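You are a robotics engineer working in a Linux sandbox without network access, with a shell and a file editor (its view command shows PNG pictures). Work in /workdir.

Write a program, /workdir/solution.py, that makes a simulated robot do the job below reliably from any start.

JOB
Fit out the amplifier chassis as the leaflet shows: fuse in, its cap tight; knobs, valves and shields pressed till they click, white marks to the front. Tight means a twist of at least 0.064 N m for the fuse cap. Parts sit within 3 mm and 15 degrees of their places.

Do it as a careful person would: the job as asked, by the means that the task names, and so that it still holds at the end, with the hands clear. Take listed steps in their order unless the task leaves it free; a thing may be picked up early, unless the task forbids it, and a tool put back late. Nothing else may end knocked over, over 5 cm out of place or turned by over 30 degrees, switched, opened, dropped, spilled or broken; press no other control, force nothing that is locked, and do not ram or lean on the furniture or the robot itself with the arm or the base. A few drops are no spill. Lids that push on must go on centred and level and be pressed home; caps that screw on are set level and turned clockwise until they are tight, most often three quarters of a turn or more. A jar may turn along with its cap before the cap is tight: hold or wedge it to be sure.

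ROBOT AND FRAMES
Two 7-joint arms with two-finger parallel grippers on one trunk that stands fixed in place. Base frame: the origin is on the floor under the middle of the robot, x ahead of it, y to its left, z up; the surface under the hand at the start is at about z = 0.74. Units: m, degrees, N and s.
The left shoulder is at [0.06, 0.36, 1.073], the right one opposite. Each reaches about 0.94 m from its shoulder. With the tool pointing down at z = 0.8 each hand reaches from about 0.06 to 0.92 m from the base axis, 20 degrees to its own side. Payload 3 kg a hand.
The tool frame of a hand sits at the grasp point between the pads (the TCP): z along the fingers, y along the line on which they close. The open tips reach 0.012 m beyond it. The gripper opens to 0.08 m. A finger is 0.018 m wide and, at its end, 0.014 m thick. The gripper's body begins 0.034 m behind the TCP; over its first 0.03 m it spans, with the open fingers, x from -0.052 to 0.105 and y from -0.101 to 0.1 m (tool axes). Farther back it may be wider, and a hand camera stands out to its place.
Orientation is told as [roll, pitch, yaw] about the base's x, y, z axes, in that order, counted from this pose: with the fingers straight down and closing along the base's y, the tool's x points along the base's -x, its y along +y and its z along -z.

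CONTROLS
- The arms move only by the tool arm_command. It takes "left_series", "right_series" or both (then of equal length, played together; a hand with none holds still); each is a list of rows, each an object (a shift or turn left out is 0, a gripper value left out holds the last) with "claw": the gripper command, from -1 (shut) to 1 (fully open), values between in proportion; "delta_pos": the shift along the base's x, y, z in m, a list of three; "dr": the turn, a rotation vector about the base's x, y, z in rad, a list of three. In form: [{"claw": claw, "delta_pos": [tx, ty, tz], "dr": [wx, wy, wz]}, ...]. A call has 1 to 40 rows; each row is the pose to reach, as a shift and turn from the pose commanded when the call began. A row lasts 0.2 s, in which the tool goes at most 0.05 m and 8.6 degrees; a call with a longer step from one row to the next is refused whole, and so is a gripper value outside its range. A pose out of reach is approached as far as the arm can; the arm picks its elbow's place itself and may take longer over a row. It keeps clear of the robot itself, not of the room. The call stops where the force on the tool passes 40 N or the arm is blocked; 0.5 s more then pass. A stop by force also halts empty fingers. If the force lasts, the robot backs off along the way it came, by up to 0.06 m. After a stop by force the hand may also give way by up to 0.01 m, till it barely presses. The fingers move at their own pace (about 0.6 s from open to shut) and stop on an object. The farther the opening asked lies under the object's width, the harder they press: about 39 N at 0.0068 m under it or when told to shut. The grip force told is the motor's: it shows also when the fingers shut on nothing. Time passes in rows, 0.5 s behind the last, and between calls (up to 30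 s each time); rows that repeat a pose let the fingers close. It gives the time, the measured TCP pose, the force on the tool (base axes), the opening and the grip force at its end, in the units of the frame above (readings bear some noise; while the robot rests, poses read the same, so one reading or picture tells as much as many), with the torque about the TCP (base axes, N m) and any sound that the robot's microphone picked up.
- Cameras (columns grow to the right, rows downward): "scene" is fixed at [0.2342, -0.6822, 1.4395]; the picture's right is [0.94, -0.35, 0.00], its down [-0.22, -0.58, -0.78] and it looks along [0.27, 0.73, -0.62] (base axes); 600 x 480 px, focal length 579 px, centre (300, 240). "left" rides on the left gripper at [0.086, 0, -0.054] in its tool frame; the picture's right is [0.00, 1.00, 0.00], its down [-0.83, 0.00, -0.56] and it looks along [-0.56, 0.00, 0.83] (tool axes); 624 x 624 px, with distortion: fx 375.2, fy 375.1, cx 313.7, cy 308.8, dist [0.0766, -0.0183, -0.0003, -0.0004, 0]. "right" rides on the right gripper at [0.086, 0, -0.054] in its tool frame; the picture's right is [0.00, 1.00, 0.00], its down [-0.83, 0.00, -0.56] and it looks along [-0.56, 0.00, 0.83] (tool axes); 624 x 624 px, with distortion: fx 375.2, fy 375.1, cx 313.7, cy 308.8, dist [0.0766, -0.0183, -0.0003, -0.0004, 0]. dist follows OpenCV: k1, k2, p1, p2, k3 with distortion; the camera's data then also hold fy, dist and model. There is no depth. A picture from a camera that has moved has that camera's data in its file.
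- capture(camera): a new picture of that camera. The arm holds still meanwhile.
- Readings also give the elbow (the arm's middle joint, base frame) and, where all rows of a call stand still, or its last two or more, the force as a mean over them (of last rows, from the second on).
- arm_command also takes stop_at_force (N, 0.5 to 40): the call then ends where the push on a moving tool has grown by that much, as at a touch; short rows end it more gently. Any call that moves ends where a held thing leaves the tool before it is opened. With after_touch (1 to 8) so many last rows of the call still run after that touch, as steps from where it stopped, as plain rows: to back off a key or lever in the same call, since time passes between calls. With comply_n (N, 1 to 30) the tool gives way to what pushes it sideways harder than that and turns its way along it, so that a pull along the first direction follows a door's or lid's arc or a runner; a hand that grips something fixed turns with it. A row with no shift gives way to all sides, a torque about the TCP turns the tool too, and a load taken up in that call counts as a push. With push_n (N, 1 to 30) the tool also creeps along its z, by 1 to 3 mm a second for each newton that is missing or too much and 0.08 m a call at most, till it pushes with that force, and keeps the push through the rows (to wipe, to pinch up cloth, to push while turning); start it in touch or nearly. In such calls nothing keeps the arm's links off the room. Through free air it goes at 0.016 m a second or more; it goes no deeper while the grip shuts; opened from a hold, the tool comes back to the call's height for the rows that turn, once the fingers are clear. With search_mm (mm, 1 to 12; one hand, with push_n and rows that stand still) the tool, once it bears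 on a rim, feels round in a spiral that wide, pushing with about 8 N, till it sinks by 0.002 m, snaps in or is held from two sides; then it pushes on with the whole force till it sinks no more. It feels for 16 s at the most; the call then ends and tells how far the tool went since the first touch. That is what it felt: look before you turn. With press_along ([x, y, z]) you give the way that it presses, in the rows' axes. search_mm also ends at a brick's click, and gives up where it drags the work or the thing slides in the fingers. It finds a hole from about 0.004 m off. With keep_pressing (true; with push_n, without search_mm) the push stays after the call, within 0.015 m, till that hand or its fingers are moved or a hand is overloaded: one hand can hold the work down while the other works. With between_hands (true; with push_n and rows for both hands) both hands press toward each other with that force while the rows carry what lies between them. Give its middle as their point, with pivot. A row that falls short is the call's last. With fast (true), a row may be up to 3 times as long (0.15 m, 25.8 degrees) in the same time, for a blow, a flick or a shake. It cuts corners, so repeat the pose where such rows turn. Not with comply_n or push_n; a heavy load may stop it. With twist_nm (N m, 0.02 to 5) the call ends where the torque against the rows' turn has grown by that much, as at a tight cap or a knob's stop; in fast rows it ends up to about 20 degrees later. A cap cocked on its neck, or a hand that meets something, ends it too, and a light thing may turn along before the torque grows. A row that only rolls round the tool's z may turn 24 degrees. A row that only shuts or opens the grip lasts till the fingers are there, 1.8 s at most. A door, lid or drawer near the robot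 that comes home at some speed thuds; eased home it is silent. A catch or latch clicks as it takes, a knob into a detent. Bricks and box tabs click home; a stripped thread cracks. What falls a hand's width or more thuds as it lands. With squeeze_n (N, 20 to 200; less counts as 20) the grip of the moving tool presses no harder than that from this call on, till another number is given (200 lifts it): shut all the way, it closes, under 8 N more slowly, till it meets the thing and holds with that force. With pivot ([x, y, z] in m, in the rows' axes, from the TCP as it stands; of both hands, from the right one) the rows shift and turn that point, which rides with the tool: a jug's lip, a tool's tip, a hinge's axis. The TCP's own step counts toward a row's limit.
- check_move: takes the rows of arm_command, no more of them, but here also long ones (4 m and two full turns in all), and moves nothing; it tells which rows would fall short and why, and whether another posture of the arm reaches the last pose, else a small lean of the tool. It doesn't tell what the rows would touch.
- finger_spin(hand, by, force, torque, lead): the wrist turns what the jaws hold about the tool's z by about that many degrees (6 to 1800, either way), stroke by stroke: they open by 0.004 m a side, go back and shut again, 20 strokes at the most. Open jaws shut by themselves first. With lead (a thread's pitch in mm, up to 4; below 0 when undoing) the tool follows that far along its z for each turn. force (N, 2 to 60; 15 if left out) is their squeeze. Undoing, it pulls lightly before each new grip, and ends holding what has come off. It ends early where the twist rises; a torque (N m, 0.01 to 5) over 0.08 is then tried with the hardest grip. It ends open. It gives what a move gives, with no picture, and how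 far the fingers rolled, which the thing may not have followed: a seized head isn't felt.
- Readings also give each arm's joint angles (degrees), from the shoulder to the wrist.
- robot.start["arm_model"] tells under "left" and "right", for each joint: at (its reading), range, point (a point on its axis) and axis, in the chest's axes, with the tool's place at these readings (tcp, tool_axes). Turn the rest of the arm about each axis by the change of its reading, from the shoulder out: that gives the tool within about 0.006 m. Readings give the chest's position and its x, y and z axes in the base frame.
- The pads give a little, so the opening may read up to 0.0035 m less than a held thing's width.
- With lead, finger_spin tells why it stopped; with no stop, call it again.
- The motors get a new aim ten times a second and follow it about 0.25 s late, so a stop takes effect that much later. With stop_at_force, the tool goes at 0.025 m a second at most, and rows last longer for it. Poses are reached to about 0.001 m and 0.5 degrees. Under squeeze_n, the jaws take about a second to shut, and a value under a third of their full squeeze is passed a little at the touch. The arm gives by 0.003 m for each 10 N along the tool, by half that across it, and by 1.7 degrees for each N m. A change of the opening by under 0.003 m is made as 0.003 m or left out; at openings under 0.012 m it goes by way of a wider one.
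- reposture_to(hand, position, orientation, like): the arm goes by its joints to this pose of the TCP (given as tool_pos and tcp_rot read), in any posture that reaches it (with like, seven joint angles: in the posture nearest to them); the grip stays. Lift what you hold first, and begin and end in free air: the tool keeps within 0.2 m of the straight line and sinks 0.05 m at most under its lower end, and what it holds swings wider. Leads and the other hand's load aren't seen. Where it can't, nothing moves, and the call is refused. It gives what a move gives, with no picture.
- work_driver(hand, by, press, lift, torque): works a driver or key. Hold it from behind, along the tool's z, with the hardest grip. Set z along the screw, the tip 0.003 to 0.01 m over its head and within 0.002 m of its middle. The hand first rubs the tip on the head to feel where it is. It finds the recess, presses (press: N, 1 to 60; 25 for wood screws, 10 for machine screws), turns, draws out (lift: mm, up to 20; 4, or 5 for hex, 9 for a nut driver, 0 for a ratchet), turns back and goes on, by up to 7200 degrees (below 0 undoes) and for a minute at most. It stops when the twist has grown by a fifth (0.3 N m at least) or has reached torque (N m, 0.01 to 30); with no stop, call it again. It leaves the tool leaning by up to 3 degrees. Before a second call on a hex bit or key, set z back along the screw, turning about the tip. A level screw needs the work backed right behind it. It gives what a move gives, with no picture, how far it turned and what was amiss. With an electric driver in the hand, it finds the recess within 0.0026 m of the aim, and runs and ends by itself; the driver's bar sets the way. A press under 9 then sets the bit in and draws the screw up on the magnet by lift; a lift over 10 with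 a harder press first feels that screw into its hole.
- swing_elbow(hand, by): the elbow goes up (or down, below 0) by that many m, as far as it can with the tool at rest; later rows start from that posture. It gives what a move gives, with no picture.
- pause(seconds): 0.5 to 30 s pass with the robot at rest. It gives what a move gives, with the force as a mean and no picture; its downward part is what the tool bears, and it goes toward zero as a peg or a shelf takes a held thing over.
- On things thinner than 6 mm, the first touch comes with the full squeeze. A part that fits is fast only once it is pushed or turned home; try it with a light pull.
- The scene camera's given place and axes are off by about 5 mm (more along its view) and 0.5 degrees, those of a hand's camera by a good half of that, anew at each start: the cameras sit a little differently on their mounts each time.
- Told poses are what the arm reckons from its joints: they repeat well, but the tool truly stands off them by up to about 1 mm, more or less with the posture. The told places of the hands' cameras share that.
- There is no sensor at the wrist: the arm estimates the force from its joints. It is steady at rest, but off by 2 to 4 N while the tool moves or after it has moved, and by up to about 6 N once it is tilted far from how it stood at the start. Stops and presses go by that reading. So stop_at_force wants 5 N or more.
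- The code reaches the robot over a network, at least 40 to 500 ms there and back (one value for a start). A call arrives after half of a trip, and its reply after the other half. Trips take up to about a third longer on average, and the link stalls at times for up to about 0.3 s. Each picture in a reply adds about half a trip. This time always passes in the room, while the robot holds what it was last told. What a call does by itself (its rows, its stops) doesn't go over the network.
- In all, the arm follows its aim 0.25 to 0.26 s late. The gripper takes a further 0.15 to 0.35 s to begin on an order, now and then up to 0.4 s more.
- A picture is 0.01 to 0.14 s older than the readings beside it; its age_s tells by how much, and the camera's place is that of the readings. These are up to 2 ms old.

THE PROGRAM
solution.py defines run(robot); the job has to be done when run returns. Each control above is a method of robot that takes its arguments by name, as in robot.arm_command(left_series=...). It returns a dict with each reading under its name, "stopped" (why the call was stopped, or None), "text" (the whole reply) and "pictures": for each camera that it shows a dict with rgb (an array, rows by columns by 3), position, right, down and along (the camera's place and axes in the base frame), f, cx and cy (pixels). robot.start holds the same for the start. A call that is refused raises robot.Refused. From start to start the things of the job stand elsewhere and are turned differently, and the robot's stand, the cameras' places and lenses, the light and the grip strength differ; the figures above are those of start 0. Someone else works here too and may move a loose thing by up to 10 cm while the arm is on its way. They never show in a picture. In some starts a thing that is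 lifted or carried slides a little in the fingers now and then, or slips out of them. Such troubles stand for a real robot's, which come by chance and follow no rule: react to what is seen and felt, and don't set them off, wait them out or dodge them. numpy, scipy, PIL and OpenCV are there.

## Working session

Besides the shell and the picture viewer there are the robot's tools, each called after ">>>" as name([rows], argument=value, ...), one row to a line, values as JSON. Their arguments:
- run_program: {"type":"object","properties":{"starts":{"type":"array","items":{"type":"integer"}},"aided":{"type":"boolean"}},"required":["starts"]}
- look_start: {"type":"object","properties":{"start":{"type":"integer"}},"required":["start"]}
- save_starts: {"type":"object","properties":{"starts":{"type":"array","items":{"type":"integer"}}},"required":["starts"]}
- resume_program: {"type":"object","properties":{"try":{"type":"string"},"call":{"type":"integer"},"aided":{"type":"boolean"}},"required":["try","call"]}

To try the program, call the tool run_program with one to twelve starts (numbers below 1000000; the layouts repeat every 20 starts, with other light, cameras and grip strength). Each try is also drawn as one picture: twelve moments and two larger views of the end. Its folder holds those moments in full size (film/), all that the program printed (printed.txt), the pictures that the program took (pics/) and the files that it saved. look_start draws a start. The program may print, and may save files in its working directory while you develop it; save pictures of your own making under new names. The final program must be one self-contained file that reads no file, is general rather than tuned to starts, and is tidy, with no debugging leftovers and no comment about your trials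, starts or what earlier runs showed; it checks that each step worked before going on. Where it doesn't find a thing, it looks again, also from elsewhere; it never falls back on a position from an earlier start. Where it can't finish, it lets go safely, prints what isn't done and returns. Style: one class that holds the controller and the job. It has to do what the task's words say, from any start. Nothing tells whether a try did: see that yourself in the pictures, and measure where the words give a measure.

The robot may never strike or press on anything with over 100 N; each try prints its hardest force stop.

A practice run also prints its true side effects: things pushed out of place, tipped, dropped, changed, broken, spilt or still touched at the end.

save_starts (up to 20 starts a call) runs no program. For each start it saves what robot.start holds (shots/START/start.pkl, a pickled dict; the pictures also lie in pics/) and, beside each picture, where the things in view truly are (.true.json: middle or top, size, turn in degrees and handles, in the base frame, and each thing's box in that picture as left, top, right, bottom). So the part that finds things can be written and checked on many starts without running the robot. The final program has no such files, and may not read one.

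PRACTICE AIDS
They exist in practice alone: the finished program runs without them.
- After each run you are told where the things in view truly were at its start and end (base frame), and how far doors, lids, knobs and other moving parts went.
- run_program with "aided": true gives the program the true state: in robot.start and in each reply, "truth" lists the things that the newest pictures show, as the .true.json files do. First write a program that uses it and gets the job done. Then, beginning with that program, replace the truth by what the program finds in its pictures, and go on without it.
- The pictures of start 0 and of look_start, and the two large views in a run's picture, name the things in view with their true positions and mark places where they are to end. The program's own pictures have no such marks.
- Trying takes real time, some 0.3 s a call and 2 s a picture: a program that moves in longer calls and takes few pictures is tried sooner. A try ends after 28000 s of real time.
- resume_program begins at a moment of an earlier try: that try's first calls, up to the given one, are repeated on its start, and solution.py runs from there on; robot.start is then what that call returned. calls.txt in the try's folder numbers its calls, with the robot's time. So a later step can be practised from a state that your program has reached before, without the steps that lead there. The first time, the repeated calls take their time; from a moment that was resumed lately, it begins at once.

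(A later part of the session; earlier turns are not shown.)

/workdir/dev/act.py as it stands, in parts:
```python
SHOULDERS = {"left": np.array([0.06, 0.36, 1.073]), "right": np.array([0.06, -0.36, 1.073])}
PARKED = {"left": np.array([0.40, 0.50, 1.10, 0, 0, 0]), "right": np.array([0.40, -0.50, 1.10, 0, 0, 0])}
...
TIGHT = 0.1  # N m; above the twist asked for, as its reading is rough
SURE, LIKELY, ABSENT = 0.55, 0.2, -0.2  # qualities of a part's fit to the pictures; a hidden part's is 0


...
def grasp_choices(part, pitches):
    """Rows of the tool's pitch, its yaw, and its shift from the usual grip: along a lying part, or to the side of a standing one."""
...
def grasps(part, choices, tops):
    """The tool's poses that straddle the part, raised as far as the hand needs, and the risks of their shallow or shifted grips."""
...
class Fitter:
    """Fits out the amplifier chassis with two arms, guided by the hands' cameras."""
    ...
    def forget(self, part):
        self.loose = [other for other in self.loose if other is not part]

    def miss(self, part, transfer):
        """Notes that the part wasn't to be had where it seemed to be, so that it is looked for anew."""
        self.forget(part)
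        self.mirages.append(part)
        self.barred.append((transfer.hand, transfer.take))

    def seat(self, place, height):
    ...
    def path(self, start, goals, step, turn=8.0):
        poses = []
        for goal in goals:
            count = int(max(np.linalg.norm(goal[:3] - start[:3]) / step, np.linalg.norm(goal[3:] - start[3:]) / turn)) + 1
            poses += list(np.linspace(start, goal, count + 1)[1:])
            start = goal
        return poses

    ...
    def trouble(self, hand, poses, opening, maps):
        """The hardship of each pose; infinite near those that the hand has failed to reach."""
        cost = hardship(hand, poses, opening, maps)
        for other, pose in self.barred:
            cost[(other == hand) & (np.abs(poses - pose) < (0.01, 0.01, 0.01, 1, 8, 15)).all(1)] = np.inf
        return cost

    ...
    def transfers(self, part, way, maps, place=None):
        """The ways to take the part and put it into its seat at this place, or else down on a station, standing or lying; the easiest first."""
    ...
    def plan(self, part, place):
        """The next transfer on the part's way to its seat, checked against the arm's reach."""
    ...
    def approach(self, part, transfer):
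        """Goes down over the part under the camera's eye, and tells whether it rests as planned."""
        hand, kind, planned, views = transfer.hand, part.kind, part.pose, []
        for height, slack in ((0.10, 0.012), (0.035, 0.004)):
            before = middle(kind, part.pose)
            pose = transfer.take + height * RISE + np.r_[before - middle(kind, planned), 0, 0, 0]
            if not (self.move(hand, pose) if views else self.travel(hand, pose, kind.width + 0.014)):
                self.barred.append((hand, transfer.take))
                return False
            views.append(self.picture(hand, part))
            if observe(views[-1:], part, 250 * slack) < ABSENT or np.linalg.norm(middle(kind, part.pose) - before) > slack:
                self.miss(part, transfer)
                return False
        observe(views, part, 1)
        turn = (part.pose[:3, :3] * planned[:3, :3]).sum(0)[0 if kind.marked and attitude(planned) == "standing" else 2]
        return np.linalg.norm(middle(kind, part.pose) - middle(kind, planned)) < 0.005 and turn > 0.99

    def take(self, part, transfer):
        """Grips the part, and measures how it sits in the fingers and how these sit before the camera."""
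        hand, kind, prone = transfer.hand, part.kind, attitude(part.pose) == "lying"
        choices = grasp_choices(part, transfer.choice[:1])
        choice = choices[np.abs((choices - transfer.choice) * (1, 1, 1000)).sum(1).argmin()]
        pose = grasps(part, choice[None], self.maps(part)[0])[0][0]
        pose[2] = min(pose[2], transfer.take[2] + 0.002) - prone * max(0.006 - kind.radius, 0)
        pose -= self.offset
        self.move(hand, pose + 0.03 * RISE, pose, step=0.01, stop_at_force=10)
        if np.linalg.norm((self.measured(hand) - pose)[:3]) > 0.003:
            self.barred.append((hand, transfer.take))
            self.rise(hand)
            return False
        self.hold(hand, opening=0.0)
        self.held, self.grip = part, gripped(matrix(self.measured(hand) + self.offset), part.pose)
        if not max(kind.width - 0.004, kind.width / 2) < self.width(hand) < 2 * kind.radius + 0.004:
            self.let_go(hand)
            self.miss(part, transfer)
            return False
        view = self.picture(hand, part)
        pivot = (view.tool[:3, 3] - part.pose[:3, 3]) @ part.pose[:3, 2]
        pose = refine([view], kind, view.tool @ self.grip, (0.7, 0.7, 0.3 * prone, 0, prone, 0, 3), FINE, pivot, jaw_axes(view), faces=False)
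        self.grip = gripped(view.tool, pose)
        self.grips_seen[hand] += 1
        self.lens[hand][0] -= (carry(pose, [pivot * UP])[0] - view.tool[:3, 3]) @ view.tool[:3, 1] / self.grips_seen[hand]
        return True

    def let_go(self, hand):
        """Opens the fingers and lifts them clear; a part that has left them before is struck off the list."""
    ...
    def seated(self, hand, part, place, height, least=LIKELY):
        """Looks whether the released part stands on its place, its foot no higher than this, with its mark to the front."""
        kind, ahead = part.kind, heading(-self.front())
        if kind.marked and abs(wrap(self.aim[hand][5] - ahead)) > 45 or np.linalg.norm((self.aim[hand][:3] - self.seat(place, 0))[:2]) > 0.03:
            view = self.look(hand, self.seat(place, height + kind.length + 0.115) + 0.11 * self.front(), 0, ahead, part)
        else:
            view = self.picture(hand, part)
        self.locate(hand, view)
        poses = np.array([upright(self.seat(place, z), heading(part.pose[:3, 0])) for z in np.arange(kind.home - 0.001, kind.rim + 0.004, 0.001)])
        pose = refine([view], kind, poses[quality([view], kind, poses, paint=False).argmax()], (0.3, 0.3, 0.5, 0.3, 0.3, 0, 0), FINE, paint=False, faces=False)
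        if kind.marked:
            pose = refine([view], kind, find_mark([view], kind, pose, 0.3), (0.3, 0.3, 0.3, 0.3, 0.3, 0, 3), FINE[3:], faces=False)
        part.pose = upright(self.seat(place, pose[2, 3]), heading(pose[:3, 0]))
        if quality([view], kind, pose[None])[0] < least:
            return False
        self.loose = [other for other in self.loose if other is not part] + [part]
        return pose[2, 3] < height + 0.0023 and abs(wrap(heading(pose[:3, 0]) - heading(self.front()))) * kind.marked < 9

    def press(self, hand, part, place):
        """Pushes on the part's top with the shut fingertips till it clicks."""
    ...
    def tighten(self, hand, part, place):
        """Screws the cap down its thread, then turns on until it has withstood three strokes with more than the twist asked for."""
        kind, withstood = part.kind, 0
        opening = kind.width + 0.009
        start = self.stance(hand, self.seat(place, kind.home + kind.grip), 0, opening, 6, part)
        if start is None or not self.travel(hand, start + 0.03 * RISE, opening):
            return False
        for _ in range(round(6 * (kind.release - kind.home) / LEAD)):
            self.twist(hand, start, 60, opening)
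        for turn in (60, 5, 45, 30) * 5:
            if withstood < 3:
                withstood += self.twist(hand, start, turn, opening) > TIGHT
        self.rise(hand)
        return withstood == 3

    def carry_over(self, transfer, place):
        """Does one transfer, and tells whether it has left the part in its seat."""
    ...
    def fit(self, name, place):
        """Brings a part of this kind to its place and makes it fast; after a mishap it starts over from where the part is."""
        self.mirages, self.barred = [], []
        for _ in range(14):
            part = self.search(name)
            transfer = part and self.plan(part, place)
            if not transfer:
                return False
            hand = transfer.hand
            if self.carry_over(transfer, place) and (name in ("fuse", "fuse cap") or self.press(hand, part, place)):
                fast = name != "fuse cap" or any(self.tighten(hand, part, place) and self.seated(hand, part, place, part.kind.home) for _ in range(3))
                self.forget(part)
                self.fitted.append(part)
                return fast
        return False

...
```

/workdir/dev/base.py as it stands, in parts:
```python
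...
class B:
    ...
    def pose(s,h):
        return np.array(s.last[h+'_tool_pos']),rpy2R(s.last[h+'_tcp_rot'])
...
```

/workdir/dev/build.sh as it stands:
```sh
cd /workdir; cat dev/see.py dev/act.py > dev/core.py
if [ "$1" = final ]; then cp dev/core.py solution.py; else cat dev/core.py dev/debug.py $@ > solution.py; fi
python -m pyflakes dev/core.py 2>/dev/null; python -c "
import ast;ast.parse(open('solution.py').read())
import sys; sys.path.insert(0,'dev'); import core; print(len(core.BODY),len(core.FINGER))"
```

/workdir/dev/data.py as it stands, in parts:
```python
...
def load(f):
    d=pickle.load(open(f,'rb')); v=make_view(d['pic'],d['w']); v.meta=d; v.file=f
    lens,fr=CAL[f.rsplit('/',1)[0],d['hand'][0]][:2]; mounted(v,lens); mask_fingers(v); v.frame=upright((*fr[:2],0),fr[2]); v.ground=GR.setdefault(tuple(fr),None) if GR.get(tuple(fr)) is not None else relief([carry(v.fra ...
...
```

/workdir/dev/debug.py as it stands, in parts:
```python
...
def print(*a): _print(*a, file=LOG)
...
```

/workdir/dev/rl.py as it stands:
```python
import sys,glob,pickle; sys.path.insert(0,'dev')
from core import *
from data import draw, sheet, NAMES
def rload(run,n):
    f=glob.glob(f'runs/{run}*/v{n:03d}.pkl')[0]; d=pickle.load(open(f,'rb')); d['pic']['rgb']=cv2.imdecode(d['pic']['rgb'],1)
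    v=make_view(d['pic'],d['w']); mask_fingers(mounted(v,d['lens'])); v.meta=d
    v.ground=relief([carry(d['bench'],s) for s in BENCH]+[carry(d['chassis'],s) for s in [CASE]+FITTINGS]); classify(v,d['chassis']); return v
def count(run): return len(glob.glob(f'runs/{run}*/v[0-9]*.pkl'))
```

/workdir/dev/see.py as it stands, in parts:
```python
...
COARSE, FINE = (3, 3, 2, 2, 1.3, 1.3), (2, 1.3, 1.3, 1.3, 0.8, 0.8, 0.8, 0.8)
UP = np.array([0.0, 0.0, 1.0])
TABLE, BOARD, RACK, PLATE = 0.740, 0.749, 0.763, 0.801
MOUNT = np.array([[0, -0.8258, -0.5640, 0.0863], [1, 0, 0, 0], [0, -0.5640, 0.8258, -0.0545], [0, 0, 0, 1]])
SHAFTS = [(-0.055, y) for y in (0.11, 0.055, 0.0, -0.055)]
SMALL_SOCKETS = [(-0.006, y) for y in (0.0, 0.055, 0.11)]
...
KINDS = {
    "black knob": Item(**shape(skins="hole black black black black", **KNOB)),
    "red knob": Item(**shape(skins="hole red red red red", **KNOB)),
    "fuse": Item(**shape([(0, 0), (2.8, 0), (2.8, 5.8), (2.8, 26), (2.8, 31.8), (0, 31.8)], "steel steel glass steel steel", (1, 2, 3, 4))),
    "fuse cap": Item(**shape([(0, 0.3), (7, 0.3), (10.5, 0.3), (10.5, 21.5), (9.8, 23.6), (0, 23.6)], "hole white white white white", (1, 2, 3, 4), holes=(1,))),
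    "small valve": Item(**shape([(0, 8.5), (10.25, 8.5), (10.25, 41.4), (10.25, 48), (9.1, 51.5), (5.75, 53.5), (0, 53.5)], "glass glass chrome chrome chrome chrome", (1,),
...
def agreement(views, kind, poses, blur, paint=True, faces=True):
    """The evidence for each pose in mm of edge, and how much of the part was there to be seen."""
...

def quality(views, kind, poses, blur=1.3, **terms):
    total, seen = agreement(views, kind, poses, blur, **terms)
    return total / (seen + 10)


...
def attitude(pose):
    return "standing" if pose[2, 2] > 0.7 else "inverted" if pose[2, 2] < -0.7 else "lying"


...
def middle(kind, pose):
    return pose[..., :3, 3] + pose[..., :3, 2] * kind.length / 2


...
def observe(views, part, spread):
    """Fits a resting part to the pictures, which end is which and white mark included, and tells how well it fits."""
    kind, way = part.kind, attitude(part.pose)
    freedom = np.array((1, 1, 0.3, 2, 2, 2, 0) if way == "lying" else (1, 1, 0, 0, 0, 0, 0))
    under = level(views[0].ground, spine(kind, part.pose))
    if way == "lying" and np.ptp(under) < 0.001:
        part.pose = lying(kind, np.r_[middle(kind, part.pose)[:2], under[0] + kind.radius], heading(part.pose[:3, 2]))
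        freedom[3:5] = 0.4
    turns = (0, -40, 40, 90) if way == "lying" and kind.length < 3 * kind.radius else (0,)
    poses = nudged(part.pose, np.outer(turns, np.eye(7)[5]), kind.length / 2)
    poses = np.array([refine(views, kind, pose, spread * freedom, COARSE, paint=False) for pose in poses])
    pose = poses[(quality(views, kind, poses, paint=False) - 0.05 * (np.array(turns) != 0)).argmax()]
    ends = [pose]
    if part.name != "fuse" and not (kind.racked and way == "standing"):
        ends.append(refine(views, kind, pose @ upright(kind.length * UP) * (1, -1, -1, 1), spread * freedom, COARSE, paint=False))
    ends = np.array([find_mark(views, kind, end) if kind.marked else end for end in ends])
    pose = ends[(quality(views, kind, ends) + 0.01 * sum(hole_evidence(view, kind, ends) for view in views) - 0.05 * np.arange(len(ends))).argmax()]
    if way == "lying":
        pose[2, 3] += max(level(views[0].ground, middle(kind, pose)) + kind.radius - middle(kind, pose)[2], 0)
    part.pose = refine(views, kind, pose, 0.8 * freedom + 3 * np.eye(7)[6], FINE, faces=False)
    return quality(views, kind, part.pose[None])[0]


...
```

```bash
cd /workdir && grep -c "held thing le" runs/*/log.txt | grep -v ":0"; python - <<'E'
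p='dev/see.py'; s=open(p).read()
def rep(a,b,n=1):
    global s
    assert s.count(a)==n,(a,s.count(a)); s=s.replace(a,b)
rep('''def quality(views, kind, poses, blur=1.3, **terms):
    total, seen = agreement(views, kind, poses, blur, **terms)
    return total / (seen + 10)
''','''def quality(views, kind, poses, blur=1.3, hidden=0.0, **terms):
    """The mean evidence for each pose; it tends to the value given as hidden where little is to be seen."""
    total, seen = agreement(views, kind, poses, blur, **terms)
    return (total + 10 * hidden) / (seen + 10)
''')
rep("    return quality(views, kind, part.pose[None])[0]\n","    return quality(views, kind, part.pose[None], hidden=SURE)[0]\n")
rep('''UP = np.array([0.0, 0.0, 1.0])
''','''SURE, LIKELY = 0.55, 0.2  # qualities of a part's fit to the pictures
UP = np.array([0.0, 0.0, 1.0])
''')
open(p,'w').write(s)
p='dev/act.py'; s=open(p).read()
rep('''SURE, LIKELY, ABSENT = 0.55, 0.2, -0.2  # qualities of a part's fit to the pictures; a hidden part's is 0
''','')
rep("< ABSENT or","< LIKELY or")
rep("if quality([view], kind, pose[None])[0] < least:","if quality([view], kind, part.pose[None])[0] < least:")
rep('''    def miss(self, part, transfer):
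        """Notes that the part wasn't to be had where it seemed to be, so that it is looked for anew."""
        self.forget(part)
        self.mirages.append(part)
        self.barred.append((transfer.hand, transfer.take))
''','''    def miss(self, part):
        """Notes that the part wasn't to be had where it seemed to be, so that it is looked for anew."""
        self.forget(part)
        self.mirages.append(part)
''')
rep('''                self.miss(part, transfer)
''','''                self.miss(part)
''')
rep('''            self.let_go(hand)
            self.miss(part, transfer)
''','''            self.barred.append((hand, transfer.take))
            self.let_go(hand)
            self.miss(part)
''')
rep('''            transfer = part and self.plan(part, place)
            if not transfer:
                return False
            hand = transfer.hand
            if self.carry_over(transfer, place) and (name in ("fuse", "fuse cap") or self.press(hand, part, place)):
                fast =''','''            if not part:
                break
            transfer = self.plan(part, place)
            if not transfer:
                self.miss(part)
            elif self.carry_over(transfer, place) and (name in ("fuse", "fuse cap") or self.press(transfer.hand, part, place)):
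                fast =''')
rep('''any(self.tighten(hand, part, place) and self.seated(hand, part, place, part.kind.home) for _ in range(3))''','''any(self.tighten(transfer.hand, part, place) for _ in range(3))''')
rep('''        return withstood == 3
''','''        return withstood == 3 and self.seated(hand, part, place, kind.home)
''')
open(p,'w').write(s)
E
sh dev/build.sh dev/drops.py
cat > dev/st.py <<'E'
from rl import *
np.set_printoptions(precision=3,suppress=True,linewidth=170)
class R:
    start={h+k:v for h in SHOULDERS for k,v in (("_tool_pos",PARKED[h][:3]),("_tcp_rot",np.zeros(3)),("_joint angles",np.zeros(7)))}
def state(run,n):
    d=pickle.load(open(glob.glob(f'runs/{run}*/v{n:03d}.pkl')[0],'rb')); me=Fitter(R); me.chassis,me.bench=d['chassis'],d['bench']
    me.loose=[Item(name=a,kind=KINDS[a],pose=b) for a,b in d['loose']]; me.fitted=[Item(name=a,kind=KINDS[a],pose=b) for a,b in d['fitted']]
    me.reachable=lambda *a:True; return me
def rel(me,p): return (np.linalg.inv(me.chassis)@np.r_[middle(p.kind,p.pose),1])[:3]*1000
E
cat > /tmp/a.py <<'E'
import sys; sys.path.insert(0,'dev')
from st import *
for run,n,name,place in (('033_start232',120,'shield',SMALL_SOCKETS[2]),('033_start232',36,'black knob',SHAFTS[2])):
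    me=state(run,n); part=[p for p in me.loose if p.name==name][0]; print(rel(me,part),attitude(part.pose),[(p.name,rel(me,p).round()) for p in me.loose if abs(rel(me,p)[1])<200])
    maps=me.maps(part); T=me.transfers(part,'lying',maps); print(len(T))
    for t in T[:3]: print(t.cost,t.hand,t.take,t.put)
    ch=grasp_choices(part,np.arange(-50,56,5)); takes,risks=grasps(part,ch,maps[0]); ok=np.isfinite(risks)&(np.abs(ch[:,0])>32); print('grasps',ok.sum(),[np.isfinite(me.trouble(h,takes[ok],part.kind.width+.014,maps)).sum() for h in SHOULDERS])
E
python /tmp/a.py
```

```text
runs/028_start182/log.txt:1
runs/033_start238/log.txt:1
1125 168
[-36.439 222.275 789.5  ] inverted [('rectifier', array([-161.,   -2.,  790.])), ('black knob', array([-108.,   66.,  758.]))]
467
8.822264710293176 left [ 0.555  0.292  0.813  0.    35.    60.   ] [  0.402   0.004   0.767   0.    -55.      0.   ]
8.822264710293176 left [ 0.555  0.292  0.813  0.    35.    60.   ] [  0.407   0.159   0.767   0.    -55.      0.   ]
8.822264710293176 left [ 0.555  0.292  0.813  0.    35.    60.   ] [  0.402  -0.056   0.767   0.    -55.      0.   ]
grasps 238 [np.int64(150), np.int64(49)]
[-109.006   65.582  757.5  ] inverted [('red knob', array([-165.,  -76.,  758.])), ('black knob', array([-109.,   66.,  758.]))]
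380
9.761740023996225 left [  0.482   0.136   0.767  -0.    -35.      0.   ] [   0.418    0.148    0.767    0.      54.999 -140.   ]
9.761740023996225 left [  0.482   0.136   0.767  -0.    -35.      0.   ] [   0.423    0.208    0.767    0.      54.999 -140.   ]
9.761740023996225 right [  0.482   0.136   0.767  -0.    -35.      0.   ] [  0.423   0.075   0.767   0.     54.999 140.   ]
grasps 55 [np.int64(30), np.int64(30)]
```

```bash
cd /workdir && ls dev && wc -l dev/see.py dev/act.py dev/debug.py dev/drops.py && cat dev/build.sh && ls | head -50
```

```text
act.py
act_014.py
act_024.py
act_028.py
act_030.py
aided1.py
ba0.pkl
ba1.pkl
ba2.pkl
base.py
build.sh
c1.py
c2.py
c3.py
c4.py
cal.pkl
cal13.pkl
cam.py
core.py
cr.py
crop.py
d1.py
d2.py
data.py
debug.py
dim_cap.pkl
dim_fuse.pkl
dim_knob.pkl
dim_power.pkl
dim_rect.pkl
dim_shield.pkl
dim_small.pkl
dims.py
drops.py
em.py
en.py
fit.py
h1.py
h2.py
held.pkl
k1.py
kn.py
lg.py
ly.py
m1.py
mc.py
mkheld.py
model.py
mont.py
p1.py
p2.py
p3.py
rl.py
s1.py
s2.py
see.py
see_014.py
see_024.py
see_028.py
see_030.py
slides.py
sm.py
sol_014.py
st.py
t1.py
t2.py
t3.py
t4.py
t5.py
t6.py
t7.py
t8.py
v.py
v1.py
v2.py
v3.py
v4.py
v5.py
v6.py
vis.py
x1.py
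x2.py
y1.py
  530 dev/see.py
  706 dev/act.py
  128 dev/debug.py
   23 dev/drops.py
 1387 total
cd /workdir; cat dev/see.py dev/act.py > dev/core.py
if [ "$1" = final ]; then cp dev/core.py solution.py; else cat dev/core.py dev/debug.py $@ > solution.py; fi
python -m pyflakes dev/core.py 2>/dev/null; python -c "
import ast;ast.parse(open('solution.py').read())
import sys; sys.path.insert(0,'dev'); import core; print(len(core.BODY),len(core.FINGER))"
dev
pics
runs
shots
solution.py
start0
truth_all.py
```

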